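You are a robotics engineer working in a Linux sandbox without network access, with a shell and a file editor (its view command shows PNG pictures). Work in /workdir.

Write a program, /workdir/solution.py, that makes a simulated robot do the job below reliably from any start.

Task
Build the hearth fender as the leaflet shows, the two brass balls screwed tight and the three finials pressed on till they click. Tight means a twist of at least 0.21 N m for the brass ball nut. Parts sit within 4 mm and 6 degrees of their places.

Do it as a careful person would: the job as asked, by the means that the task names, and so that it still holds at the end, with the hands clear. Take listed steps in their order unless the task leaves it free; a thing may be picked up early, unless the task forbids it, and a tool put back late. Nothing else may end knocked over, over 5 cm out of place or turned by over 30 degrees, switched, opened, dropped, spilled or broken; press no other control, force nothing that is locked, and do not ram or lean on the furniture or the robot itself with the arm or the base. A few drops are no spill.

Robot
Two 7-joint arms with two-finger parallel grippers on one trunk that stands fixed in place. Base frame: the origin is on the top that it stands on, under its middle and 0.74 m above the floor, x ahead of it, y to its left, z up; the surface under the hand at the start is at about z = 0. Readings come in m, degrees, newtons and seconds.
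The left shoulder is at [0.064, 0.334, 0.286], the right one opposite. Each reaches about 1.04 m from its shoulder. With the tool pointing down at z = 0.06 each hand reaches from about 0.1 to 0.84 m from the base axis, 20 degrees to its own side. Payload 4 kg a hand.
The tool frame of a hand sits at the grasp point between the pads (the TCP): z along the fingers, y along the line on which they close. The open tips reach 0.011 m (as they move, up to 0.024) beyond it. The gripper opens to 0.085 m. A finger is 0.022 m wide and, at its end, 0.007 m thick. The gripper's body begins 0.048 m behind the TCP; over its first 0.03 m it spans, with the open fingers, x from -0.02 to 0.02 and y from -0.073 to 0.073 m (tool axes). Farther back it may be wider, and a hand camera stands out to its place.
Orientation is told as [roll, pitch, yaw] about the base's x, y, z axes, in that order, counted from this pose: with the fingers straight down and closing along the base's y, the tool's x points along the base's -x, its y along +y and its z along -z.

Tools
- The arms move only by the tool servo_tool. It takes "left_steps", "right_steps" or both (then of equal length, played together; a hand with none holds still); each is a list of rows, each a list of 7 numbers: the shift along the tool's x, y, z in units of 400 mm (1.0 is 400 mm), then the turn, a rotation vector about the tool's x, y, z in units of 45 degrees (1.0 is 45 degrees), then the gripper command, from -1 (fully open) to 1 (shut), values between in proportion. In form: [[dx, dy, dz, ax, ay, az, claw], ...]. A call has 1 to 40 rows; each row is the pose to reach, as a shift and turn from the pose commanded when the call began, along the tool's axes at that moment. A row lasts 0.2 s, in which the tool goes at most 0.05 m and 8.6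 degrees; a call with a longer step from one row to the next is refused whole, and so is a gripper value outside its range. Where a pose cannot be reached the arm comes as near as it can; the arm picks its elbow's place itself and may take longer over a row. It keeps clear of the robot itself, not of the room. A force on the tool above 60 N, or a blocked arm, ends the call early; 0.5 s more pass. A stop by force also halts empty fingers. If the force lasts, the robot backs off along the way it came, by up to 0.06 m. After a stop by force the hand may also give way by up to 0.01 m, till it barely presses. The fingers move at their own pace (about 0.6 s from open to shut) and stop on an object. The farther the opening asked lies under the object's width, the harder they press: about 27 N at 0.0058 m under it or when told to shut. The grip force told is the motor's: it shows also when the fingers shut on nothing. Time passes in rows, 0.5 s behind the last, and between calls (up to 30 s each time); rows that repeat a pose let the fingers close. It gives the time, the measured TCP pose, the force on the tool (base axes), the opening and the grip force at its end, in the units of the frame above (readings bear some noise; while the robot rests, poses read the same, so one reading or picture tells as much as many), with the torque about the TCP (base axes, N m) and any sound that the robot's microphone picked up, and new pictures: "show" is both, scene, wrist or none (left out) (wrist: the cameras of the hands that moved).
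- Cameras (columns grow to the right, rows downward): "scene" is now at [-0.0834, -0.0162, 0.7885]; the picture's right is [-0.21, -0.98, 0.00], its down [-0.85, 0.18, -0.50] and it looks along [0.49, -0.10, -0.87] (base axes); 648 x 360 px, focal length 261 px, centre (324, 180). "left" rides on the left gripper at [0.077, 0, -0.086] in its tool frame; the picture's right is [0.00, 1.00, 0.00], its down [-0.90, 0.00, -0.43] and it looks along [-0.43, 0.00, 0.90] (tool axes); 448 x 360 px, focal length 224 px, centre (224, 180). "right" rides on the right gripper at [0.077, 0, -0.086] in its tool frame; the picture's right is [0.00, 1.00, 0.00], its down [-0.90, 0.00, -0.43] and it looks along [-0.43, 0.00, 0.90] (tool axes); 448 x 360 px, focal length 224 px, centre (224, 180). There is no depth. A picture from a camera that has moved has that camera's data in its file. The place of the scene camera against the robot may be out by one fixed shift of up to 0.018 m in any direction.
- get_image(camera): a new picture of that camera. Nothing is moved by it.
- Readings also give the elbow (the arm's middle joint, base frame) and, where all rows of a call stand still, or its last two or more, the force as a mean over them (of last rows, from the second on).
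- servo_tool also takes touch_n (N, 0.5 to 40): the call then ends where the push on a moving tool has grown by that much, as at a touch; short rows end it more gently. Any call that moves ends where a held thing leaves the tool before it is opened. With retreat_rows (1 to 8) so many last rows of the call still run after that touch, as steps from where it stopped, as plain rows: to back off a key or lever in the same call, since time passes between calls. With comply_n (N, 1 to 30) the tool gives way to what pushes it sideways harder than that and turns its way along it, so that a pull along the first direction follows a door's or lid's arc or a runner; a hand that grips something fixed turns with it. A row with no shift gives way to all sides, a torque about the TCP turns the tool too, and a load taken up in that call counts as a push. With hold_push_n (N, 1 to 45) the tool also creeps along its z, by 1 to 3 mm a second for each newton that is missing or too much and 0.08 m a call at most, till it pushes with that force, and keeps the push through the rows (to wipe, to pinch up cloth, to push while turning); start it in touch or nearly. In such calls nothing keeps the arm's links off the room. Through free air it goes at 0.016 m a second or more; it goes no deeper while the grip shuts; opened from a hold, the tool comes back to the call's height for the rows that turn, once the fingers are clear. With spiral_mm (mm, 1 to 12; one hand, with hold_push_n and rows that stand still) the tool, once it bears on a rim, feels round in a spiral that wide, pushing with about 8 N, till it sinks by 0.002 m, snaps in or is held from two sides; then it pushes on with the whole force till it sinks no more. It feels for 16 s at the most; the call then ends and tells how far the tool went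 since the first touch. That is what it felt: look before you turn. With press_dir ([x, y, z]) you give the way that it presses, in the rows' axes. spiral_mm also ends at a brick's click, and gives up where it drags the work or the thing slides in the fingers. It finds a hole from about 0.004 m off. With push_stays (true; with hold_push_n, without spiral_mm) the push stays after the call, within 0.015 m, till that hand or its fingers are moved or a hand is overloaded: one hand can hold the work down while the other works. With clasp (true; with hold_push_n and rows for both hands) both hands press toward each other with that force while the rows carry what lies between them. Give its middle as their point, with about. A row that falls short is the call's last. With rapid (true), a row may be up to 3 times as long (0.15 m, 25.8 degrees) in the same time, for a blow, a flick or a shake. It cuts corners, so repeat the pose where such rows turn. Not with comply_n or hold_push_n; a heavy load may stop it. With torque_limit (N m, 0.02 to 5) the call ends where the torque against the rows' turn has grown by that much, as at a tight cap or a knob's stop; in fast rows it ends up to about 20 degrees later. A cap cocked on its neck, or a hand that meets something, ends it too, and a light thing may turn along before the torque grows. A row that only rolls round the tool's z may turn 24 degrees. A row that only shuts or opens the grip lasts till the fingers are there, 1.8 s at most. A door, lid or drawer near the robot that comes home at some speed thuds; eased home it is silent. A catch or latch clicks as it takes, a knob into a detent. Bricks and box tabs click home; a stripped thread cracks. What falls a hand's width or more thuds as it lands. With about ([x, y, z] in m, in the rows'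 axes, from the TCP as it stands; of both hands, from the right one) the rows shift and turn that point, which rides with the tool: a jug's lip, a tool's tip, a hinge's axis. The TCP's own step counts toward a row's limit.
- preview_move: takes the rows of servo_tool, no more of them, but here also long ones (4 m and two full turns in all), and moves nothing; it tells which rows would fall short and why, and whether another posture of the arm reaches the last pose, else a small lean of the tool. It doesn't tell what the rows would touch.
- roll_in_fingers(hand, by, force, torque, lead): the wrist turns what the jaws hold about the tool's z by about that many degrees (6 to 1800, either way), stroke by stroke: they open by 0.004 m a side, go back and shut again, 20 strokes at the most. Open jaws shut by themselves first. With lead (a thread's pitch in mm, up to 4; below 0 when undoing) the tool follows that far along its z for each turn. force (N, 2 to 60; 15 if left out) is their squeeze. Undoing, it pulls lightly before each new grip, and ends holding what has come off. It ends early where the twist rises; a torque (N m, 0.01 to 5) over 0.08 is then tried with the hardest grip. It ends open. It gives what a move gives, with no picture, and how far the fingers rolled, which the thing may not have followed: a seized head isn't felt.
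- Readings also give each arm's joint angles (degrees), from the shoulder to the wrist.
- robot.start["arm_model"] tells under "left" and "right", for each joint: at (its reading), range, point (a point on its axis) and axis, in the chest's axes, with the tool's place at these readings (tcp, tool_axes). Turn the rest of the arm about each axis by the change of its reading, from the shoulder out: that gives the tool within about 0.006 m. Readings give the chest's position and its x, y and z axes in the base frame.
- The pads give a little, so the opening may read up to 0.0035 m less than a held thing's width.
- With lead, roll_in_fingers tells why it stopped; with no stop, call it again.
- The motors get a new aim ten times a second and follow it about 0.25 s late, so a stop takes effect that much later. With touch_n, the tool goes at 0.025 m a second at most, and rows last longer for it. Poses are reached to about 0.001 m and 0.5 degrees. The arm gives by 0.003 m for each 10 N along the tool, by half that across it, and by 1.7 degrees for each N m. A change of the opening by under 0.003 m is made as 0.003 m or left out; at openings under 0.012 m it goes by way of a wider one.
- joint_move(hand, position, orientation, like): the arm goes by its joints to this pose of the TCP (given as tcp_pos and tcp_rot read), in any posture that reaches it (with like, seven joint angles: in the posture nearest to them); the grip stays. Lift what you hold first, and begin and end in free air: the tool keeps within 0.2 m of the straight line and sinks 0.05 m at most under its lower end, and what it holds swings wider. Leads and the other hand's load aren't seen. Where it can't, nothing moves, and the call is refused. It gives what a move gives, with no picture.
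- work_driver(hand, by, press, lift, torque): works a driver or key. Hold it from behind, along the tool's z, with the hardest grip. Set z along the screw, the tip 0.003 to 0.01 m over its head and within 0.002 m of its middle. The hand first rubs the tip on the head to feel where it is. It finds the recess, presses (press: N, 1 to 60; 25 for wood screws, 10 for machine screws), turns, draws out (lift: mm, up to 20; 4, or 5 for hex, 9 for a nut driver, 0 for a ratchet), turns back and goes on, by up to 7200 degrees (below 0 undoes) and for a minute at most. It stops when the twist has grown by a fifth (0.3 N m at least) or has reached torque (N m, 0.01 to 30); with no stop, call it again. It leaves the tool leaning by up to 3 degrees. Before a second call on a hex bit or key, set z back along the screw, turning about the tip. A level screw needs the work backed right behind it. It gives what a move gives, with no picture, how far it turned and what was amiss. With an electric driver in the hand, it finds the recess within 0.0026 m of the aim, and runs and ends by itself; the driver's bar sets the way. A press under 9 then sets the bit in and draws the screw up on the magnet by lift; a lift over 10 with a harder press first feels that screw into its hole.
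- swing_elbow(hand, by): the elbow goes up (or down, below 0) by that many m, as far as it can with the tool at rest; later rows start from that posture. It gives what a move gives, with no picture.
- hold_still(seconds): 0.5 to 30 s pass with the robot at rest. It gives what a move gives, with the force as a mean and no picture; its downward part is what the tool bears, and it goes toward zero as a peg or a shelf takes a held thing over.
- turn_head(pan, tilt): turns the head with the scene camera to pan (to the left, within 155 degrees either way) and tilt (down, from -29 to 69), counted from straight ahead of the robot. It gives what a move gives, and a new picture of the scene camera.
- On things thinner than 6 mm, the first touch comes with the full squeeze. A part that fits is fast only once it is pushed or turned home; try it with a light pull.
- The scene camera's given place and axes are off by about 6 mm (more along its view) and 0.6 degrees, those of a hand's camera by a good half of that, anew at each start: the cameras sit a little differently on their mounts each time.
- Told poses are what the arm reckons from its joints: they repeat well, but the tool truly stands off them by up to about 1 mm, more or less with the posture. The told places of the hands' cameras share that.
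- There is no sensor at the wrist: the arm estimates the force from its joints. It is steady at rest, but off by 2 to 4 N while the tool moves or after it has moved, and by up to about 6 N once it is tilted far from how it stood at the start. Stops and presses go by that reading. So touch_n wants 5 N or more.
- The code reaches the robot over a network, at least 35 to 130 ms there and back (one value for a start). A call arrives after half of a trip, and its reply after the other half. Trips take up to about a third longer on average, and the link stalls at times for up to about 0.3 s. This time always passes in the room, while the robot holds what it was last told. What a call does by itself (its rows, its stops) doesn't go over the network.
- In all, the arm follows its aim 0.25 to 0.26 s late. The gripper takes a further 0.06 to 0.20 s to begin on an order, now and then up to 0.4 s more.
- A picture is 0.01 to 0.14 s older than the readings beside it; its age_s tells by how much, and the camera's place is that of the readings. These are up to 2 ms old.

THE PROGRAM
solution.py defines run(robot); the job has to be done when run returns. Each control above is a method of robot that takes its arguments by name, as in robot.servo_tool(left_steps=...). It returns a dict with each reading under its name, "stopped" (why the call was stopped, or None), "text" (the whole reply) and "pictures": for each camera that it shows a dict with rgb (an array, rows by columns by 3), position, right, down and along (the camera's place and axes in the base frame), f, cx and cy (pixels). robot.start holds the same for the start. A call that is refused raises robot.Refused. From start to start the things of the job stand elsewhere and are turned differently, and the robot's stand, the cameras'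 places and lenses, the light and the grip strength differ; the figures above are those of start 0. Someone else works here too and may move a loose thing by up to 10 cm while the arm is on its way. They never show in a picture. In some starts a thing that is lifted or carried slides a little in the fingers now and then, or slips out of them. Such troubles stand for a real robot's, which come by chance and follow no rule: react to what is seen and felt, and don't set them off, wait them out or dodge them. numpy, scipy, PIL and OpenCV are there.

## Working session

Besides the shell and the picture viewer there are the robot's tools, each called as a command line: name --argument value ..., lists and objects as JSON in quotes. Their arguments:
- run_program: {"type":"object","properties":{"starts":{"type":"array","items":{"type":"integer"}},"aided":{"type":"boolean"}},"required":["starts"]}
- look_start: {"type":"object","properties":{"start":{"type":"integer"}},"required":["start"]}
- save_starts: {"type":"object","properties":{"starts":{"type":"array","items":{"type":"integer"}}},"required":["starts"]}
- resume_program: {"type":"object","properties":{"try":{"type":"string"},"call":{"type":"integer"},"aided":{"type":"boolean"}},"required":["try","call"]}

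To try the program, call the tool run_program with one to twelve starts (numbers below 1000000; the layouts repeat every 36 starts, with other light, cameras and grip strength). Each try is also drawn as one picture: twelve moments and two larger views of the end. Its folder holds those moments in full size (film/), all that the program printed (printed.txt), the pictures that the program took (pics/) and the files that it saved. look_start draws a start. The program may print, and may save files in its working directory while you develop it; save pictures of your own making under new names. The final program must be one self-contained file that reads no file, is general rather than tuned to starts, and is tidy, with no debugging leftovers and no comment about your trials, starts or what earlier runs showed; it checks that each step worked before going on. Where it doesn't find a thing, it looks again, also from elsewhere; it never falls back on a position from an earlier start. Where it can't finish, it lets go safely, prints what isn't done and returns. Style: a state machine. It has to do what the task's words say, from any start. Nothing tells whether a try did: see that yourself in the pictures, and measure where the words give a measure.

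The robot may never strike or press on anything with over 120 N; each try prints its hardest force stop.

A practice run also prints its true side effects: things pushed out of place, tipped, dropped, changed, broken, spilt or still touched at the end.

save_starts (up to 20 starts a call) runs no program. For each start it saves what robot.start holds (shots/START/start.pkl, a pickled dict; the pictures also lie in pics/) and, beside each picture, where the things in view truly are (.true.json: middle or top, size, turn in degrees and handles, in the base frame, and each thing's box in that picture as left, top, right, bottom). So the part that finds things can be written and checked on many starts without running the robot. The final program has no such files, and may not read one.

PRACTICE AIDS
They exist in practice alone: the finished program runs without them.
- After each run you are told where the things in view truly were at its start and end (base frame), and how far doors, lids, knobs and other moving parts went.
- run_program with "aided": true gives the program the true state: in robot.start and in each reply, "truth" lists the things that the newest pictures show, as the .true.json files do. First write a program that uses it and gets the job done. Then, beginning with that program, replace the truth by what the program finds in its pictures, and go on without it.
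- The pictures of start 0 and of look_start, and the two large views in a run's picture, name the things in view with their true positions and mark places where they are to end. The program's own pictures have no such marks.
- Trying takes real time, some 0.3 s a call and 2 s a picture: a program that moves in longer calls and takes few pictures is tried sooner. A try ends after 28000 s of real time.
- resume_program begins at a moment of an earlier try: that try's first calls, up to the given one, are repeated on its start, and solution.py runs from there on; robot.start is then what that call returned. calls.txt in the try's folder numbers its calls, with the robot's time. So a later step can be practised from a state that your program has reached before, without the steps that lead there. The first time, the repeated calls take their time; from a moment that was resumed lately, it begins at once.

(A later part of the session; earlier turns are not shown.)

```bash
cd /workdir && cat src/c3_search.py
```

```text
# ----------------------------------------------------------------------------- searching the bench

CELL = 3 * MM
SURE = 0.55         # the score from which a part counts as found
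LEVELS = np.array([4, 12, 22, 34, 43, 56, 76, 100, 128, 160, 190]) * MM


def plan_view(picture, image, corner, size, height, cell=CELL):
    """An image of the picture as it falls on a grid at this height; rows go with y, columns with x."""
    plane = np.column_stack([cell * EX, cell * EY, np.append(corner, height) - picture.eye])
    lens = np.array([[picture.focal, 0, picture.centre[0]], [0, picture.focal, picture.centre[1]], [0, 0, 1]])
    return cv2.warpPerspective(image, lens @ picture.pose[:3, :3].T @ plane, tuple(map(int, size)),
                               flags=cv2.INTER_LINEAR | cv2.WARP_INVERSE_MAP)


def steepness(picture):
    """For each pixel the sine of its ray's dip; zero where the robot is in the way."""
    rows, columns = picture.clear.shape
    uv = np.stack(np.meshgrid(np.arange(columns), np.arange(rows)), -1)
    return np.float32((-unit(picture.rays(uv))[..., 2]).clip(0, None) * picture.clear)


class Bench:
    """The bench top: a rectangle under the robot that is warmer in hue than the floor and the walls."""
    LENGTH, WIDTH, STEP = 2.075, 0.82, 0.008

    def __init__(self, pictures):
        places, slopes = (np.vstack(rows) for rows in zip(*map(self.edges, pictures)))
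        across = max((heading(degrees) for degrees in np.arange(0, 180, 0.4)),
                     key=lambda way: self.borders(places, slopes, way, self.WIDTH)[0])
        self.axes = np.array([np.cross(across, EZ), across])
        sides = self.borders(places, slopes, across, self.WIDTH)[1]
        inside = np.abs(places @ across[:2] - sides.mean()) < self.WIDTH / 2
        ends = self.borders(places[inside], slopes[inside], self.axes[0], self.LENGTH)[1]
        self.low, self.high = np.column_stack([ends, sides])
        frame = aimed(EZ, self.axes[0])
        bounds = np.column_stack([self.low + 0.02, self.high - 0.02]) / MM
        self.top = Thing(Shape("bench", "bench", [box(*bounds, (-20, 0))]), frame)
        wall = Shape("wall with window", None, [box((-1600, 1600), (22, 400), (-700, 1600)),
                                                box((200 - self.LENGTH / 2 / MM, self.LENGTH / 2 / MM - 200),
                                                    (-8, 400), (90, 1600))])
        self.walls = [Thing(wall, frame @ shift(ends.mean(), side) @ turn(EZ, 180 * (side < 0)))
                      for side in sides if abs(side) > 0.2]

    def edges(self, picture):
        """Places at the bench's height where the hue changes, and toward where it gets warmer."""
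        corner, size = np.array([-0.5, -1.8]), (300, 450)
        logs = np.log(cv2.GaussianBlur(np.float32(picture.rgb), (0, 0), 1) + 4)
        warmth, seen = (plan_view(picture, image, corner, size, 0, self.STEP)
                        for image in (logs[..., 0] - logs[..., 2], np.float32(steepness(picture) > 0.38)))
        slopes = np.dstack(np.gradient(cv2.GaussianBlur(warmth, (0, 0), 1))[::-1])
        strength = np.linalg.norm(slopes, axis=-1)
        rows, columns = np.nonzero((grown(seen, -4) > 0.99) & (strength > 0.008))
        return corner + self.STEP * np.column_stack([columns, rows]), (slopes / (strength[..., None] + 0.03))[rows, columns]

    def borders(self, places, slopes, way, span):
        """The best pair of edges across a way, span apart and on both sides of the robot; first its score."""
        count = int(2.2 / self.STEP)
        bins = np.round(places @ way[:2] / self.STEP).astype(int).clip(-count, count) + count
        weights = slopes @ way[:2] * (unit(slopes) @ way[:2]) ** 6
        profile = ndimage.gaussian_filter1d(np.bincount(bins, weights, 2 * count + 1), 1)
        low, high = np.arange(-count, 0)[:, None], np.arange(1, count + 1)
        scores = np.sqrt(profile[low + count].clip(2, None)) + np.sqrt((-profile[high + count]).clip(2, None))
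        scores -= ((high - low) * self.STEP / span - 1) ** 2 / 0.025 ** 2
        row, column = np.unravel_index(scores.argmax(), scores.shape)
        return scores.max(), self.STEP * np.array([low[row, 0], high[column]])

    def contains(self, points, margin=0.0):
        places = points @ self.axes.T
        return ((places > self.low + margin) & (places < self.high - margin)).all(-1)

    def keep_wall_behind(self, leaflet):
        """Till a leaflet shows where the wall is, one is taken to be on each side that is not the robot's."""
        self.walls = [min(self.walls, key=lambda wall: abs(carry(inverse(wall.pose), leaflet.middle)[1]))]


def rested(shape, rotation, rise=0.0):
    """The pose in which a shape, turned so, touches the bench with its middle over the origin."""
    at = rotation @ shift(*-shape.middle)
    return shift(z=rise - carry(at, shape.vertices)[:, 2].min()) @ at


def rests(shape):
    """The poses in which a shape stays on the bench."""
    tilts = {RING: (90, 0), NUT: (0, 70), FINIAL: (104, 0, 89), POST: (0, 87.3), TWISTED: (0, 90), KNUCKLED: (95.2, 0)}
    return [rested(shape, turn(EY, tilt)) for tilt in tilts.get(shape, [0])]


def nearest_rest(thing):
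    """The resting pose that is nearest to a thing's own, and how far its farthest corner is from there."""
    shape, axis, options = thing.shape, thing.pose[:3, 2], []
    for rest in rests(shape):
        tilt = angle(rest[:3, 2], EZ if axis[2] >= 0 or shape not in (RING, BRASS) else -EZ)
        at = (shift(*thing.middle[:2], carry(rest, shape.middle)[2])
              @ turn(np.cross(EZ, axis) + 1e-9 * EX, tilt - angle(axis, EZ)) @ shift(*-thing.middle) @ thing.pose)
        options.append((at, np.linalg.norm(carry(at - thing.pose, shape.vertices), axis=1).max()))
    return min(options, key=lambda option: option[1])


def odd_rests(shape):
    """Poses of a shape that lies on other things, or has fallen."""
    long_ = shape in BARS + RAILS
    lying = turn(EY, 0 if shape in RAILS else 90)
    poses = [rested(shape, turn(EY, tilt) @ lying, rise * MM)
             for tilt in ((0, 14, -14, 30, -30) if long_ else (0, 25, -25)) for rise in (0, 12, 26, 42)]
    return poses + [rested(shape, turn(EX, roll)) for roll in (90, 180) if shape in RAILS]


def scattered(points, count):
    """So many of the points, spread evenly."""
    chosen, gaps = [], np.full(len(points), np.inf)
    for _ in range(min(count, len(points))):
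        chosen.append(gaps.argmax())
        gaps = np.minimum(gaps, np.linalg.norm(points - points[chosen[-1]], axis=1))
    return points[chosen]


def stencil(shape, rest):
    """Points of the search levels that lie in a resting shape, and points close around it."""
    if shape is LEAFLET:
        shape = Shape("foot", None, [box((-210, 210), (0, 193), (0, 8))])
    corners = carry(rest, shape.vertices)
    low, high = corners.min(0), corners.max(0)
    step = max(1.5 * MM, np.sqrt(np.prod((high - low)[:2])) / 50)
    levels = LEVELS[(LEVELS > low[2]) & (LEVELS < high[2])]
    levels = levels if len(levels) else LEVELS[[np.abs(LEVELS - (low[2] + high[2]) / 2).argmin()]]
    grid = np.stack(np.meshgrid(*(np.arange(a - 0.012, b + 0.012, step) for a, b in zip(low[:2], high[:2])), levels), -1)
    grid = grid.reshape(-1, 3)
    depth = shape.distance(carry(inverse(rest), grid))
    return scattered(grid[depth < depth.min().clip(-3 * MM, None) + 1.8 * MM], 150), scattered(grid[np.abs(depth - 6 * MM) < 3 * MM], 150)


class Field:
    """How much each place over a part of the bench has a tone that no known thing accounts for."""

    def __init__(self, tone, pictures, known, bench, low, high):
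        self.corner = np.asarray(low[:2]) - 0.15
        size = ((np.asarray(high[:2]) + 0.15 - self.corner) / CELL).astype(int)
        sums = np.zeros((len(LEVELS), size[1], size[0], 2), np.float32)
        for picture in pictures:
            weight = ramp(steepness(picture), 0.35, 1) ** 2 / np.float32(picture.eye[2]) * picture.over_bench
            weight *= 1 - picture.silhouette([t for t in known if t.shape.tone == tone], 2)
            image = np.dstack([picture.tones[tone] * weight, weight])
            for level, height in enumerate(LEVELS[LEVELS < picture.eye[2] - 0.05]):
                sums[level] += plan_view(picture, image, self.corner, size, height)
        self.values = (sums[..., 0] + 0.08) / (sums[..., 1] + 0.3)
        places = self.corner + CELL * np.stack(np.meshgrid(*map(np.arange, size)), -1)
        self.wanted = ((places > low[:2]) & (places < high[:2])).all(-1)
        self.wanted &= bench.contains(np.dstack([places, 0 * places[..., :1]]))

    def means(self, points, cells, yaws):
        """For each cell and yaw the tone's mean over the points, turned by that yaw and put on that cell."""
        field = self.values
        turned = np.round(points @ spins(EZ, yaws).transpose(0, 2, 1) / CELL).astype(np.int32)
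        levels = np.abs(points[:, 2:] - LEVELS).argmin(1)
        offsets = (levels * field.shape[1] + turned[..., 1]) * field.shape[2] + turned[..., 0]
        return np.stack([field.take(cells[:, None] + row, mode="clip").mean(1) for row in offsets], 1)

    def proposals(self, shape, rest, count):
        """The likeliest poses of a resting shape, each with its score."""
        inside, outside = stencil(shape, rest)
        anchor = inside[np.linalg.norm(inside - inside.mean(0), axis=1).argmin()]
        inside, outside = inside - anchor * (1, 1, 0), outside - anchor * (1, 1, 0)
        radius = np.linalg.norm(inside[:, :2], axis=1).max()
        notch = min(2.5 * CELL / radius, 0.5)
        likely = (self.values[np.abs(LEVELS - anchor[2]).argmin()] > 0.4) & self.wanted
        likely &= ndimage.distance_transform_cdt(likely) * CELL < radius + 0.01
        likely[::2, ::2] = likely[1::2, 1::2] = False
        cells, yaws, width = np.flatnonzero(likely), np.arange(0, 2 * np.pi, notch), likely.shape[1]

        def scores(points, cells, yaws):
            return (self.means(inside[:points], cells, yaws)
                    - self.means(outside[:points], cells, yaws))

        cells = cells[np.argsort(-scores(14, cells, yaws).max(1))[:1500]]
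        table, found = scores(60, cells, yaws), []
        around = (np.arange(-3, 4)[:, None] * width + np.arange(-3, 4)).ravel()
        while len(found) < count and table.size and table.max() > 0.12:
            row, column = np.unravel_index(table.argmax(), table.shape)
            near, fine = cells[row] + around, yaws[column] + np.linspace(-notch, notch, 5)
            close = scores(150, near, fine)
            k, j = np.unravel_index(close.argmax(), close.shape)
            place = self.corner + CELL * np.array([near[k] % width, near[k] // width])
            found.append((close.max(), shift(*place) @ turn(EZ, np.degrees(fine[j])) @ shift(*-anchor[:2]) @ rest))
            gaps = np.hypot(cells % width - cells[row] % width, cells // width - cells[row] // width) * CELL
            table[gaps < max(0.012, 0.35 * radius)] = 0
        return found


def best_views(thing, pictures, count):
    """The pictures that show the most of a thing from nearest."""
    corners = carry(thing.pose, thing.shape.vertices)
    worth = [p.shows(p.project(corners)).mean() ** 2 / np.linalg.norm(thing.middle - p.eye) for p in pictures]
    return [pictures[k] for k in np.argsort(worth)[::-1][:count] if worth[k] > 0.15]


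def overlaps(thing, others):
    """Whether a good part of a thing would lie in another one."""
    core = carry(thing.pose, filling(thing.shape))
    return any(np.mean(o.shape.distance(carry(inverse(o.pose), core)) < MM) > 0.25 for o in others
               if np.linalg.norm(o.middle - thing.middle) < 0.3)


@functools.cache
def filling(shape):
    spheres = shape.spheres[shape.spheres[:, 3] > 0]
    points = (spheres[:, None, :3] + 0.7 * spheres[:, None, 3:] * np.vstack([np.eye(3), -np.eye(3)])).reshape(-1, 3)
    return scattered(points[shape.distance(points) < 0], 40)


def judge(thing, pictures, known):
    """How well the pictures bear a thing out, from 0 to 1. A long part among things of its tone has its edges left."""
    outline, seen = agreement(thing, pictures, known)
    filled, spilt = likeness(thing, pictures, known)
    score = outline * ramp(filled - (1 if thing.shape is LEAFLET else 2) * spilt, -0.4, 0.8)
    if thing.shape in BARS + RAILS and score < 0.7 < filled:
        edges = np.mean([support([thing], picture, known) for picture in pictures[:3]])
        score = max(score, min(0.7, 2 * edges - 0.7))
    return score * min(1, 0.6 + seen / 2)


def lookalikes(thing):
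    """The thing's pose, and those that are easily taken for it."""
    shape, axis = thing.shape, thing.pose[:3, 2]
    if shape is RING or abs(axis[2]) > 0.7 and shape is not LEAFLET:
        return [thing.pose]
    pivot = EZ - axis[2] * axis * (shape in BARS and abs(axis[2]) > 0.12)
    centres = [thing.middle] + [carry(thing.pose, KNUCKLE * EZ)] * (shape is KNUCKLED)
    end_for_end = [shift(*centre) @ turn(pivot, 180) @ shift(*-centre) @ thing.pose for centre in centres]
    behind_a_bar = [thing.pose @ shift(y=0.02)] * (shape is LEAFLET)
    return [thing.pose, *end_for_end, *behind_a_bar]


def gap(thing, others):
    """The free room around a thing."""
    spheres = thing.shape.spheres
    return Obstacles(others).clearance(carry(thing.pose[None], spheres[:, :3]), spheres[:, 3])[0]


def examine(thing, views, known, slop=7 * MM):
    """Fit and score a thing. A part is taken to rest on the bench unless another pose is clearly better."""
    shape, others = thing.shape, [t for t in known if t is not thing]

    def fitted(start, play):
        fit = Thing(shape, start)
        adjust([fit], views, play, slop, others)
        fit.score = judge(fit, views, others)
        return fit

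    def settled(start):
        rest, distance = nearest_rest(Thing(shape, start))
        fits = [fitted(rest, ON_BENCH)] if distance < 12 * MM or shape not in PARTS else []
        if shape in PARTS and (not fits or 0.1 < fits[0].score < 0.93 or distance > MM):
            fits.append(fitted(start, ANY_WAY))
            fits[-1].score -= 0.03 if gap(fits[-1], others) < 6 * MM else 0.15
            rest, distance = nearest_rest(fits[-1])
            if distance < 8 * MM:
                fits.append(fitted(rest, ON_BENCH))
        return max(fits, key=lambda fit: fit.score)

    ways = [settled(start) for start in lookalikes(thing) if views]
    if shape in (POST, TWISTED) and len(ways) > 1 and SURE / 2 < max(way.score for way in ways) < 0.95:
        for way in ways[:2]:        # a lying bar fits fairly well anywhere along itself
            slid = [Thing(shape, way.pose @ shift(z=z * MM)) for z in range(-60, 61, 12)]
            ways.append(settled(max(slid, key=lambda trial: gain(trial, views[:3], others)).pose))
    ways = [way for way in ways if way.score >= max(w.score for w in ways) - 0.15 * (shape in BARS)]
    best = max(ways, key=lambda way: gain(way, views, others)) if len(ways) > 1 else next(iter(ways), None)
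    thing.score, thing.pose = (best.score, best.pose) if best else (0, thing.pose)
    if shape in BARS and thing.score > SURE / 2:
        evidence = kind_evidence(thing, views, others)
        thing.score -= 0.3 * ramp(max(evidence.values()) - evidence[shape], 0, 0.03)
    return thing.score


def discover(shape, count, field, pictures, known, doubt, least):
    """Up to so many things of this shape that are not yet known, the surest first."""
    tried, found = [], []

    def accept(score):
        for thing in sorted(tried, key=lambda t: -t.score):
            if thing.score > score and len(found) < count and not overlaps(thing, known + found):
                found.append(thing)

    for poses in (rests, odd_rests)[:1 + (shape in PARTS)]:
        if len(found) < count:
            proposals = [(contrast - doubt(Thing(shape, at)), Thing(shape, at))
                         for rest in poses(shape) for contrast, at in field.proposals(shape, rest, 2 * count + 6)]
            things = (thing for _, thing in sorted(proposals, key=lambda p: -p[0]) if not overlaps(thing, known + found))
            for thing in itertools.islice(things, 3 * count + 8):
                examine(thing, best_views(thing, pictures, 5), known + found)
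                thing.score -= doubt(thing)
                tried.append(thing)
                accept(0.88)
                if len(found) == count:
                    break
            accept(0.72)
    accept(least)
    return found


@functools.cache
def tumbles(shape):
    """The poses in which a nut or a finial may have come to rest; the first is upright."""
    tilts = range(70, 181, 10) if shape is NUT else (90, 105, 120)
    turns = [turn(EZ, yaw) @ turn(EY, tilt) for tilt in tilts for yaw in range(0, 360, 10)]
    return np.array([rested(shape, rotation) for rotation in (np.eye(4), *turns)])


def blob_misfits(part, poses, picture, others):
    """By how many mm a small part's blob differs in form from its outline in each pose; None if it is not whole."""
    frame = aimed(part.middle - picture.eye, picture.pose[:3, 0], part.middle)
    steps = np.arange(-100, 101) * 0.35 * MM
    plane = np.stack(np.meshgrid(steps, steps, 0), -1)[:, :, 0]
    uv = picture.project(carry(frame, plane))
    usable = picture.clear * (1 - picture.silhouette([o for o in others if o.shape.tone == part.shape.tone], 2))
    blobs = ndimage.label(ndimage.binary_fill_holes(lookup(picture.tones[part.shape.tone] * usable, uv) > 0.5))[0]
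    blob = blobs == blobs[100, 100]
    if (not blobs[100, 100] or lookup(usable, uv[ndimage.binary_dilation(blob, iterations=3)]).min() < 0.5
            or Obstacles(others).hides(picture.eye, carry(frame, plane[blob][::20]), 2 * MM).any()):
        return None
    ways = np.array([heading(degrees) for degrees in range(0, 360, 10)])
    corners = carry(inverse(frame) @ poses, part.shape.vertices)
    corners /= 1 + corners[..., 2:] / np.linalg.norm(part.middle - picture.eye)
    excess = ((corners @ ways.T).max(1) - (plane[blob] @ ways.T).max(0)) / MM
    size_and_place = np.column_stack([np.ones(len(ways)), ways[:, :2]])
    return (excess - excess @ size_and_place @ np.linalg.pinv(size_and_place)).std(1)


def orient(part, views, others):
    """Find how a nut or a finial is tilted, from views of its sides. Tells the score of that pose."""
    shape, lowest = part.shape, carry(part.pose, part.shape.vertices)[:, 2].min()
    poses = shift(*part.middle[:2], lowest * (lowest > 7 * MM)) @ tumbles(shape)
    misfits = [m for m in (blob_misfits(part, poses, view, others) for view in views) if m is not None]
    if len(misfits) > 1:
        part.pose = poses[(np.mean(misfits, 0) * np.where(np.arange(len(poses)), 1, 0.75)).argmin()]
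    elif shape is NUT:
        part.pose = poses[0]
    swing = 0.02 if part.pose[2, 2] > 0.99 else 4 if shape is NUT else 20
    fits = [Thing(shape, start) for start in (lookalikes(part) if shape is FINIAL else [part.pose])]
    for fit in fits:
        adjust([fit], views, freedom(10, 10, 3 if lowest > 7 * MM else 0.1, swing, swing, swing), 7 * MM, others)
        fit.score = judge(fit, views, others)
    best = max(fits, key=lambda fit: fit.score)
    rest, distance = nearest_rest(best)
    part.pose, part.score = rest if distance < 2.5 * MM else best.pose, best.score
    return part.score


def kind_evidence(bar, pictures, others):
    """For each kind of bar, how much better than a twisted one it explains the pictures of this bar."""
    sums = {shape: sum(pixel_sums(Thing(shape, bar.pose), p, others) for p in pictures) for shape in BARS}
    filled, inner, spilt, band = sums[TWISTED] + (0, 10, 0, 10)
    limit = 0.55 * filled / inner + 0.45 * spilt / band
    return {shape: (s[0] - sums[TWISTED][0] - limit * (s[1] - sums[TWISTED][1])) / inner for shape, s in sums.items()}


def kind_of(thing, pictures, others):
    """The thing's shape, unless it is a bar that is clearly of another kind."""
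    evidence = kind_evidence(thing, pictures, others) if thing.shape in BARS else {thing.shape: 0}
    return max(evidence, key=lambda shape: evidence[shape] + 0.02 * (shape is thing.shape))


def side_views(rack, pictures):
    """The best of the pictures in which the bars in the block stand apart."""
    row = Thing(RACK, shift(z=0.09) @ rack.pose)
    pictures = [p for p in pictures if abs(unit(p.eye - row.middle) @ rack.pose[:3, 1]) > 0.25]
    return [p for p in best_views(row, pictures, 4) if p.shows(p.project(row.middle))]


def bars_in_rack(rack, missing, views, known):
    """The missing bars that stand in the holes of the block."""
    bars = [Thing(TWISTED, rack.pose @ shift(x * MM, 0, RACK_FLOOR)) for x in RACK_PLACES]
    evidence, found = {}, []
    for bar in bars:
        others = [t for t in known + bars if t not in (rack, bar)]
        adjust([bar], views, IN_HOLE, 4 * MM, others + [rack], bar.pose)
        bar.score = np.subtract(*likeness(bar, views, others))
        evidence[bar] = kind_evidence(bar, views, others)
    bars = sorted((bar for bar in bars if bar.score > 0.27), key=lambda bar: -bar.score)
    for shape, least in ((KNUCKLED, 0.04), (POST, 0.0), (TWISTED, 0.0)):
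        likely = [bar for bar in bars if bar not in found and evidence[bar][shape] >= least]
        for bar in sorted(likely, key=lambda bar: -evidence[bar][shape])[:missing[shape]]:
            bar.shape = shape
            found.append(bar)
    return found


class Clutter:
    """Points of whatever stands on the bench that no known thing accounts for."""
    HEIGHTS = np.append(np.arange(5, 60, 6), np.arange(68, 170, 14)) * MM

    def __init__(self, pictures=(), known=()):
        corner, size = np.array([-0.2, -1.0]), (470, 640)
        sums = np.zeros((len(self.HEIGHTS), size[1], size[0], 2), np.float32)
        for picture in pictures:
            weight = ramp(steepness(picture), 0.45, 0.6) * picture.over_bench * (1 - picture.silhouette(known, 2))
            bare = np.float32(picture.tones["bench"] > 0.5)
            image = np.dstack([(1 - bare) * weight, grown(bare, -1) * weight])
            for level, height in enumerate(self.HEIGHTS[self.HEIGHTS < picture.eye[2] - 0.04]):
                sums[level] += plan_view(picture, image, corner, size, height)
        taken = (sums[..., 0] > 1.4) & (sums[..., 1] < 0.4 + 0.12 * sums[..., 0])
        labels, count = ndimage.label(taken)
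        standing = np.isin(np.arange(count + 1), labels[0]) & (np.bincount(labels.ravel()) > 12)
        level, row, column = np.nonzero(taken & standing[labels])
        self.keep(np.column_stack([corner + CELL * np.column_stack([column, row]), self.HEIGHTS[level]]))
        self.leave_out(known)

    def keep(self, points):
        self.points, self.tree = points, cKDTree(points)

    def leave_out(self, things):
        stays = np.ones(len(self.points), bool)
        for thing in things:
            near = np.flatnonzero(np.linalg.norm(self.points - thing.middle, axis=1) < 0.3)
            stays[near] &= thing.shape.distance(carry(inverse(thing.pose), self.points[near])) > 4 * MM
        self.keep(self.points[stays])

    def carve(self, pictures):
        """Drop the points through which two of the pictures show the bench."""
        bare = sum(lookup(grown(np.float32(p.tones["bench"] > 0.5) * p.over_bench * p.clear, -1), p.project(self.points))
                   for p in pictures)
        self.keep(self.points[bare < 1.5])

    def clearance(self, centres, radii, most=0.04):
        """For each stack of spheres the free room around it, up to most."""
        radii = np.broadcast_to(radii, centres.shape[:2])
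        low, gaps = centres[..., 2] - radii < self.HEIGHTS[-1] + most, np.full(radii.shape, most)
        gaps[low] = self.tree.query(centres[low], distance_upper_bound=most + radii.max())[0] - radii[low]
        return gaps.min(1).clip(None, most)
```

```bash
cd /workdir && cat src/c1_pictures.py src/c2_fitting.py
```

```text
# ----------------------------------------------------------------------------- pictures

def lookup(image, uv, outside=0.0):
    """Values of an image at (column, row) places of any shape."""
    flat = np.nan_to_num(uv.reshape(-1, 2)).astype(np.float32)
    padded = np.resize(flat, (-(-max(len(flat), 1) // 512), 512, 2))
    values = cv2.remap(image, padded, None, cv2.INTER_LINEAR, borderValue=(outside,) * 4)
    return values.reshape(-1, *image.shape[2:])[:len(flat)].reshape(uv.shape[:-1] + image.shape[2:])


def ramp(values, low, high):
    return np.clip((values - low) / (high - low), 0, 1)


def painted(like, polygon):
    mask = np.zeros_like(like)
    return mask if polygon is None else cv2.fillConvexPoly(mask, np.int32(np.round(polygon * 8)), 1, shift=3)


def grown(mask, pixels):
    kernel = cv2.getStructuringElement(cv2.MORPH_ELLIPSE, (2 * abs(pixels) + 1,) * 2)
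    return (cv2.dilate if pixels > 0 else cv2.erode)(mask, kernel)


class Camera:
    """What is learnt about one camera: how it sits off its told place, and the bench's colour in it."""

    def __init__(self):
        self.error = np.eye(4)
        self.samples = []

    def learn(self, picture):
        patch = np.stack(np.meshgrid(np.arange(0.08, 0.42, 0.008), np.arange(-0.3, 0.4, 0.008), 0), -1)
        uv = picture.project(patch.reshape(-1, 3))
        colours = lookup(cv2.blur(np.float32(picture.rgb), (3, 3)), uv[picture.shows(uv)])
        self.samples.append(np.log(colours + 1.0))

    def bench_colour(self):
        logs = np.vstack(self.samples)
        warmth = logs[:, 0] - logs[:, 2]
        counts, edges = np.histogram(warmth, np.arange(-0.4, 1.2, 0.01))
        usual = edges[ndimage.gaussian_filter1d(counts.astype(float), 3).argmax()]
        near = logs[np.abs(warmth - usual) < 0.1]
        return np.exp(np.median(near - near.mean(1, keepdims=True), 0)).astype(np.float32)


class Picture:
    """A picture with its camera's pose, and the robot's own parts masked out."""

    def __init__(self, data, camera, robot_parts, bench=None):
        self.camera, self.rgb, self.focal = camera, np.array(data["rgb"], np.uint8), data["f"]
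        self.centre = np.array([data["cx"], data["cy"]]) - 0.5
        axes = np.column_stack([data["right"], data["down"], data["along"]])
        self.told = pose(Rotation.from_matrix(axes).as_matrix(), data["position"])
        self.develop()
        self.clear = self.over_bench = np.ones(self.rgb.shape[:2], np.float32)
        self.clear = 1 - self.silhouette(robot_parts, 3)
        if bench is not None:
            self.over_bench = self.silhouette([bench.top])
        self.clear[[0, 1, -2, -1]] = self.clear[:, [0, 1, -2, -1]] = 0

    def develop(self):
        """Take up the camera's newest calibration."""
        self.pose = self.told @ self.camera.error
        self.eye = self.pose[:3, 3]

    def local(self, points):
        return (points - self.eye) @ self.pose[:3, :3]

    def project(self, points):
        local = self.local(points)
        return np.where(local[..., 2:] > 0.01, self.centre + self.focal * local[..., :2]
                        / np.maximum(local[..., 2:], 0.01), -1e3)

    def rays(self, uv):
        return np.concatenate([(uv - self.centre) / self.focal, np.ones_like(uv[..., :1])], -1) @ self.pose[:3, :3].T

    def shows(self, uv):
        return lookup(self.clear, uv) > 0.99

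    def polygon(self, points):
        """The convex outline of some points, cut off at the lens."""
        local = self.local(points)
        ahead, behind = local[local[:, 2] > 0.012], local[local[:, 2] <= 0.012]
        share = (ahead[:, None, 2:] - 0.012) / (ahead[:, None, 2:] - behind[:, 2:])
        local = np.vstack([ahead, (ahead[:, None] + share * (behind - ahead[:, None])).reshape(-1, 3)])
        return cv2.convexHull(np.float32(self.centre + self.focal * local[:, :2] / local[:, 2:])) if len(local) else None

    def silhouette(self, things, grow=0):
        """The pixels that the things cover, grown or shrunk by some pixels."""
        mask = np.zeros(self.clear.shape, np.uint8)
        for thing in things:
            own = np.zeros_like(mask)
            for solid in thing.shape.solids:
                own |= painted(own, self.polygon(carry(thing.pose, solid.vertices)))
            for hole in thing.shape.holes:
                near, far = (self.polygon(carry(thing.pose, rim)) for rim in hole.faces)
                own &= 1 - painted(own, near) * painted(own, far)
            mask |= own
        return np.float32(grown(mask, grow))

    def colour(self):
        """Brightness, and the excess of red and of green over the bench's hue."""
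        red, green, blue = (cv2.GaussianBlur(np.float32(self.rgb), (0, 0), 0.6)
                            / self.camera.bench_colour()).transpose(2, 0, 1)
        return np.dstack([(red + green + blue) / 3, red - blue, green - (red + blue) / 2])

    def usual(self, image, weight):
        """For each pixel the median of a three-channel image over a hand's width or two around it."""
        small, share = (cv2.resize(layer, None, fx=1 / 8, fy=1 / 8, interpolation=cv2.INTER_AREA)
                        for layer in (image * weight[..., None], np.dstack([weight] * 3)))
        filled = cv2.GaussianBlur(small, (0, 0), 3) / (cv2.GaussianBlur(share, (0, 0), 3) + 1e-6)
        small = np.where(share > 0.5, small / (share + 1e-6), filled) * (1, 200, 200) + (0, 128, 128)
        small = cv2.medianBlur(small.clip(1, 255).astype(np.uint8), 2 * int(0.013 * self.focal / self.eye[2]) + 3)
        return cv2.resize(np.float32((small + (0.5, -127.5, -127.5)) / (1, 200, 200)), weight.shape[::-1])

    def tones(self):
        """For each pixel, how much it looks like iron (or anything grey), brass, pale wood or the bare bench."""
        light = self.colour[..., 0]
        warm, yellow = (self.colour[..., k] / (light + 5) for k in (1, 2))
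        plain = ramp(warm, -0.2, -0.1) * ramp(-yellow, -0.12, -0.07) * self.clear * self.over_bench
        usual = self.usual(np.dstack([light, warm, yellow]), plain)
        pale, warm, yellow = np.log((light + 5) / (usual[..., 0] + 5)), warm - usual[..., 1], yellow - usual[..., 2]
        glare = ramp(cv2.blur(np.float32(self.rgb[..., 0]), (3, 3)), 235, 250)
        gold = ramp(yellow, 0.08, 0.13)
        sheen = ramp(pale, 0.55, 0.75) * ramp(light, 190, 210) * ramp(-warm, 0.05, 0.15)    # on either metal
        iron = ramp(-warm - 0.12 * pale.clip(-1, 0) - 0.1 * glare, 0.11, 0.22) * ramp(-yellow, -0.06, -0.02)
        # A slim thing before pale wood takes on the wood's hue, but stays dark.
        reach = int(0.012 * self.focal / self.eye[2])
        ground = grown(grown(pale, reach), -reach)
        iron = np.maximum(iron, ramp(ground - pale, 0.4, 0.65) * ramp(ground, 0.1, 0.25) * (1 - gold))
        white = glare * ramp(pale, 0.25, 0.4) * ramp(np.float32(self.rgb[..., 1]), 235, 250)
        brass = np.max([gold, white, sheen], 0)
        wood = ramp(warm.clip(0, None) / 0.25 + pale.clip(0, None) / 0.45, 0.55, 0.9) * (1 - iron) * (1 - gold)
        wood = np.maximum(wood, glare * ramp(pale, 0.15, 0.3))
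        tones = {"iron": np.minimum(iron, 1 - np.maximum(glare, sheen) / 2), "brass": brass, "wood": wood,
                 "bench": (1 - iron) * (1 - brass) * (1 - wood)}
        return {name: np.float32(image) for name, image in tones.items()}
# ----------------------------------------------------------------------------- fitting shapes to pictures

def freedom(x, y, z, roll, pitch, yaw):
    """How far a pose may be off along and about three axes, given in mm and degrees."""
    return np.append(np.array([x, y, z]) * MM, np.radians([roll, pitch, yaw]))


ON_BENCH, ANY_WAY = freedom(20, 20, 0.02, 0.02, 0.02, 20), freedom(20, 20, 15, 15, 15, 20)
IN_HOLE, CAMERA_PLAY = freedom(2, 2, 0.3, 1, 1, 1), freedom(4, 4, 4, 0.5, 0.5, 0.5)
BLUR, SHAPE_ERROR = 0.4, 0.3 * MM      # by so many pixels and so much an outline may be off on all sides


def within(polygon, uv):
    """Which places lie in a convex polygon."""
    sides = np.roll(polygon, -1, 0) - polygon
    offsets = uv[:, None] - polygon
    turns = sides[:, 0] * offsets[..., 1] - sides[:, 1] * offsets[..., 0]
    return (turns >= 0).all(1) | (turns <= 0).all(1)


class Outline:
    """Points on the edges of a thing that a picture should show, with their outward normals in it."""

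    def __init__(self, thing, picture, screens, most=350):
        self.thing, self.picture = thing, picture
        shape, ends, inward, owner, on_hull = thing.shape, [], [], [], []
        openings = []

        def add(points, pairs, sign, index, hull):
            for pair in pairs:
                ends.append(points[list(pair)])
                inward.append((*points.mean(0), sign))
                owner.append(index)
                on_hull.append(hull)

        for index, solid in enumerate(shape.solids):
            points = carry(thing.pose, solid.vertices)
            if picture.local(points)[:, 2].min() > 0.015:
                hull = cv2.convexHull(np.float32(picture.project(points)), returnPoints=False).ravel()
                pairs = list(zip(hull, np.roll(hull, -1)))
                add(points, pairs, 1, index, True)
                taken = {frozenset(pair) for pair in pairs}
                add(points, [pair for pair in solid.creases if frozenset(pair) not in taken], 1, -1, False)
        for solid in shape.holes + shape.pits:
            rims = sorted((carry(thing.pose, face) for face in solid.faces),
                          key=lambda rim: np.linalg.norm(rim.mean(0) - picture.eye))
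            if picture.local(np.vstack(rims))[:, 2].min() > 0.015:
                pairs = [(k - 1, k) for k in range(len(rims[0]))]
                add(rims[0], pairs, -1, 0, solid in shape.holes)
                if solid in shape.holes:
                    add(rims[1], pairs, -1, -2, True)
                    openings.append([picture.project(rim) for rim in rims])
        self.points, self.normals, self.outer = np.zeros((0, 3)), np.zeros((0, 2)), np.zeros(0, bool)
        if ends:
            self.sample(np.array(ends), np.array(inward), np.array(owner), np.array(on_hull), openings, screens, most)

    def sample(self, ends, inward, owner, on_hull, openings, screens, most):
        picture, thing = self.picture, self.thing
        uv, depth = picture.project(ends), picture.local(ends)[..., 2]
        lengths = np.linalg.norm(uv[:, 1] - uv[:, 0], axis=1) + 1e-9
        total = np.cumsum(lengths)
        marks = np.arange(0.3, total[-1], max(1.5, total[-1] / (4 * most)))
        edge = np.searchsorted(total, marks)
        share = (1 - (total[edge] - marks) / lengths[edge])[:, None]
        place = uv[edge, 0] + share * (uv[edge, 1] - uv[edge, 0])
        share = share * depth[edge, :1] / (share * depth[edge, :1] + (1 - share) * depth[edge, 1:])
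        points = ends[edge, 0] + share * (ends[edge, 1] - ends[edge, 0])
        normals = unit((uv[edge, 1] - uv[edge, 0])[:, ::-1] * (1, -1))
        away = np.sum(normals * (place - picture.project(inward[edge, :3])), 1)
        normals *= (np.where(away < 0, -1, 1) * inward[edge, 3])[:, None]
        owner, beyond = owner[edge], place + 1.3 * normals
        through = np.zeros(len(place), bool)
        for near, far in openings:
            through |= within(near, beyond) & within(far, beyond)
        outer = on_hull[edge] & ((lookup(picture.silhouette([thing]), beyond + 0.5 * normals) < 0.5) | through)
        own = Obstacles([thing]).hides(picture.eye, points)
        own[owner.clip(0, None), np.arange(len(owner))] &= owner == -1
        joint = np.array([s.round for s in thing.shape.solids])[owner.clip(0, None)] & (inward[edge, 3] > 0)
        keep = outer | ~(own.any(0) | (owner == -2) | joint)
        wanted = max(1, (keep & outer).sum())
        keep &= picture.shows(place)
        keep[keep] = ~screens.hides(picture.eye, points[keep], MM).any(0)
        self.in_sight = (keep & outer).sum() / wanted
        keep = np.flatnonzero(keep)[::1 + int(keep.sum() / (1.5 * most))]
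        self.points, self.normals, self.outer = carry(inverse(thing.pose), points[keep]), normals[keep], outer[keep]
        self.rims = (owner[keep, None] == np.unique(owner[keep])) & self.outer[:, None]

    def profiles(self, offsets):
        """Along each normal: how strong an edge is there, and whether it parts the thing's tone from another."""
        picture = self.picture
        uv = picture.project(carry(self.thing.pose, self.points))[:, None] + offsets[:, None] * self.normals[:, None]
        step = 0.75 * self.normals[:, None]
        before, after = lookup(picture.colour, uv - step), lookup(picture.colour, uv + step)
        light = (before + after)[..., 0].mean(1, keepdims=True) / 2 + 12
        strength = np.linalg.norm((after - before) * (1, 2, 4), axis=-1) / light * picture.shows(uv)
        inner, outer = (lookup(picture.tones[self.thing.shape.tone], uv + k * step) for k in (-2, 2))
        if self.thing.shape.tone == "iron":
            inner = np.maximum(inner, 0.6 * ramp((after - before)[..., 0] / light, 0.12, 0.3))
        return strength, inner, outer

    def match(self, window):
        """For each point how far along its normal the best edge lies, and that edge's weight."""
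        offsets = np.linspace(-2, 2, 17 + 8 * int(window / 3)) * window
        strength, inner, outer = self.profiles(offsets)
        kind = np.where(self.outer[:, None], 0.3 + 0.7 * inner * (1 - outer), 0.3)
        peak = (strength[:, 1:-1] >= strength[:, :-2]) & (strength[:, 1:-1] >= strength[:, 2:])
        worth = (kind * strength / (strength + 0.15))[:, 1:-1] * peak
        best = (worth * np.exp(-0.5 * (offsets[1:-1] / window) ** 2)).argmax(1)
        rows = np.arange(len(best))
        left, middle, right = (strength[rows, best + k] for k in range(3))
        fine = np.clip(0.5 * (right - left) / (2 * middle - left - right + 1e-9), -0.5, 0.5)
        return offsets[best + 1] + fine * (offsets[1] - offsets[0]), worth[rows, best] ** 1.5

    def slopes(self, frame):
        """How the points move along their normals when the thing shifts and turns in this frame."""
        picture, points = self.picture, carry(self.thing.pose, self.points)
        local = picture.local(points)
        sideways = np.sum(self.normals * local[:, :2], 1) / local[:, 2]
        push = np.column_stack([self.normals, -sideways]) * picture.focal / local[:, 2:]
        push = push @ picture.pose[:3, :3].T @ frame[:3, :3]
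        return np.hstack([push, np.cross(carry(inverse(frame), points), push)])


def nudge(step):
    return pose(Rotation.from_rotvec(step[3:]).as_matrix(), step[:3])


def unspun(at, like):
    """The pose of a round part, turned about its own axis to be as near as can be to another pose."""
    return aimed(at[:3, 2], like[:3, 0] + np.cross(np.cross(like[:3, 2], at[:3, 2]), like[:3, 0]), at[:3, 3])


def adjust(things, pictures, play, slop, others=(), frame=None, cameras=()):
    """Move some things as one body, and the given cameras, till the edges in the pictures agree.

    play is the freedom in the frame; slop is how far off the edges are looked for.
    """
    frame = shift(*np.mean([t.middle for t in things], 0)) if frame is None else frame
    starts, errors = [t.pose for t in things], [c.error for c in cameras]
    screens = [Obstacles([o for o in (*things, *others) if o is not t]) for t in things]
    spread_ = np.concatenate([play] + [CAMERA_PLAY] * len(cameras))
    state, normal = np.zeros(len(spread_)), np.diag(spread_ ** -2.0)
    for stage in (1, 0.5, 0.25, 0):
        outlines = [Outline(t, p, s) for p in pictures for t, s in zip(things, screens)]
        for _ in range(3):
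            normal, gradient = np.diag(spread_ ** -2.0), -state / spread_ ** 2
            for outline in (o for o in outlines if len(o.points)):
                picture = outline.picture
                scale = picture.focal / np.linalg.norm(outline.thing.middle - picture.eye)
                window = max(1.1, stage * slop * scale)
                miss, weight = outline.match(window)
                weight = weight / (1 + (miss / (0.6 * window)) ** 2) / (0.5 + 0.2 * window) ** 2
                slopes = np.hstack([outline.slopes(frame @ shift(*state[:3]))]
                                   + [-outline.slopes(picture.pose) * (c is picture.camera) for c in cameras])
                # Each solid may look a little fatter or thinner than it is; that tells nothing of its distance.
                rims = outline.rims * weight[:, None]
                pulls = slopes.T @ rims / (rims.sum(0) + (BLUR ** 2 + (SHAPE_ERROR * scale) ** 2) ** -1)
                normal += slopes.T @ (weight[:, None] * slopes) - pulls @ rims.T @ slopes
                gradient += slopes.T @ (weight * miss) - pulls @ rims.T @ miss
            state = state + np.linalg.solve(normal, gradient)
            for thing, start in zip(things, starts):
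                thing.pose = frame @ nudge(state[:6]) @ inverse(frame) @ start
            for k, (camera, error) in enumerate(zip(cameras, errors)):
                camera.error = error @ nudge(state[6 * k + 6:6 * k + 12])
            for picture in pictures:
                picture.develop()
    if len(things) == 1 and things[0].shape in ROUND:
        things[0].pose = unspun(things[0].pose, starts[0])


def agreement(thing, pictures, others=()):
    """The share of a thing's outline that the pictures bear out, and how many whole outlines they hold."""
    others = [o for o in others if o is not thing]
    screens, good, seen = Obstacles(others), 0.0, 0.0
    for picture in pictures:
        outline = Outline(thing, picture, screens)
        if outline.outer.sum() < 6:
            continue
        points = carry(thing.pose, outline.points)
        scale = max(1.0, 0.8 * MM * picture.focal / np.linalg.norm(thing.middle - picture.eye))
        strength, inner, outer = outline.profiles(np.linspace(-1, 1, 5) * scale)
        beyond = picture.project(points) + 2 * scale * outline.normals
        alike = [o for o in others if o.shape.tone == thing.shape.tone]
        blind = (lookup(picture.silhouette(alike, 1), beyond) > 0.5) | ~picture.shows(beyond)
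        if thing.shape.tone == "iron":
            blind |= lookup(picture.over_bench, beyond) < 0.5
        parted = ramp((inner - outer).max(1), 0.15, 0.55)
        edged = ramp(strength.max(1), 0.08, 0.2) * inner.max(1)
        weight = np.where(blind, 0.2, 1) * outline.outer * outline.in_sight / outline.outer.sum()
        good += np.sum(weight * np.where(blind, edged, parted))
        seen += weight.sum()
    return good / (seen + 0.02), seen


def support(things, picture, others=()):
    """How well edges in a picture lie under the things' edges, from 0 to 1."""
    outlines = [Outline(t, picture, Obstacles([o for o in (*things, *others) if o is not t])) for t in things]
    matches = [outline.match(1.1) for outline in outlines if len(outline.points)]
    worth = np.concatenate([np.zeros(0)] + [ramp(weight, 0, 0.08) / (1 + miss ** 2) for miss, weight in matches])
    return worth.sum() / (len(worth) + 10)


def telling(thing, picture, others):
    """The pixels whose tone tells whether the thing is there."""
    alike = picture.silhouette([o for o in others if o.shape.tone == thing.shape.tone], 2)
    before = picture.silhouette([o for o in others if o.top > thing.top], 1)
    return picture.clear * (1 - alike) * (1 - before) * (picture.over_bench if thing.shape.tone == "iron" else 1)


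def gain(thing, pictures, others):
    """By how many pixels the thing's tone outweighs all others in its silhouette."""
    return sum(np.vdot(2 * p.tones[thing.shape.tone] - 1, p.silhouette([thing]) * telling(thing, p, others))
               for p in pictures)


def pixel_sums(thing, picture, others):
    """Sums of the thing's tone and of pixels, within its silhouette and in a band around it."""
    tone, usable, body = picture.tones[thing.shape.tone], telling(thing, picture, others), picture.silhouette([thing])
    width = int(9 * MM * picture.focal / np.linalg.norm(thing.middle - picture.eye))
    inner, band = grown(body, -1) * usable, (grown(body, 2 + width) - grown(body, 1)) * usable
    return np.array([np.vdot(tone, inner), inner.sum(), np.vdot(tone, band), band.sum()])


def fills(thing, pictures, others, benefit):
    """Whether the thing's tone fills the pixels that tell, with so many of them given to it as a benefit of doubt."""
    filled, pixels, _, _ = sum(pixel_sums(thing, picture, others) for picture in pictures)
    return filled + benefit > pixels / 2


def likeness(thing, pictures, others=()):
    """How far the thing's tone fills its silhouette and keeps out of its surroundings."""
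    others = [o for o in others if o is not thing]
    filled, inner, spilt, band = sum(pixel_sums(thing, p, others) for p in pictures) + np.array([0, 10, 0, 10])
    return filled / inner, spilt / band
```

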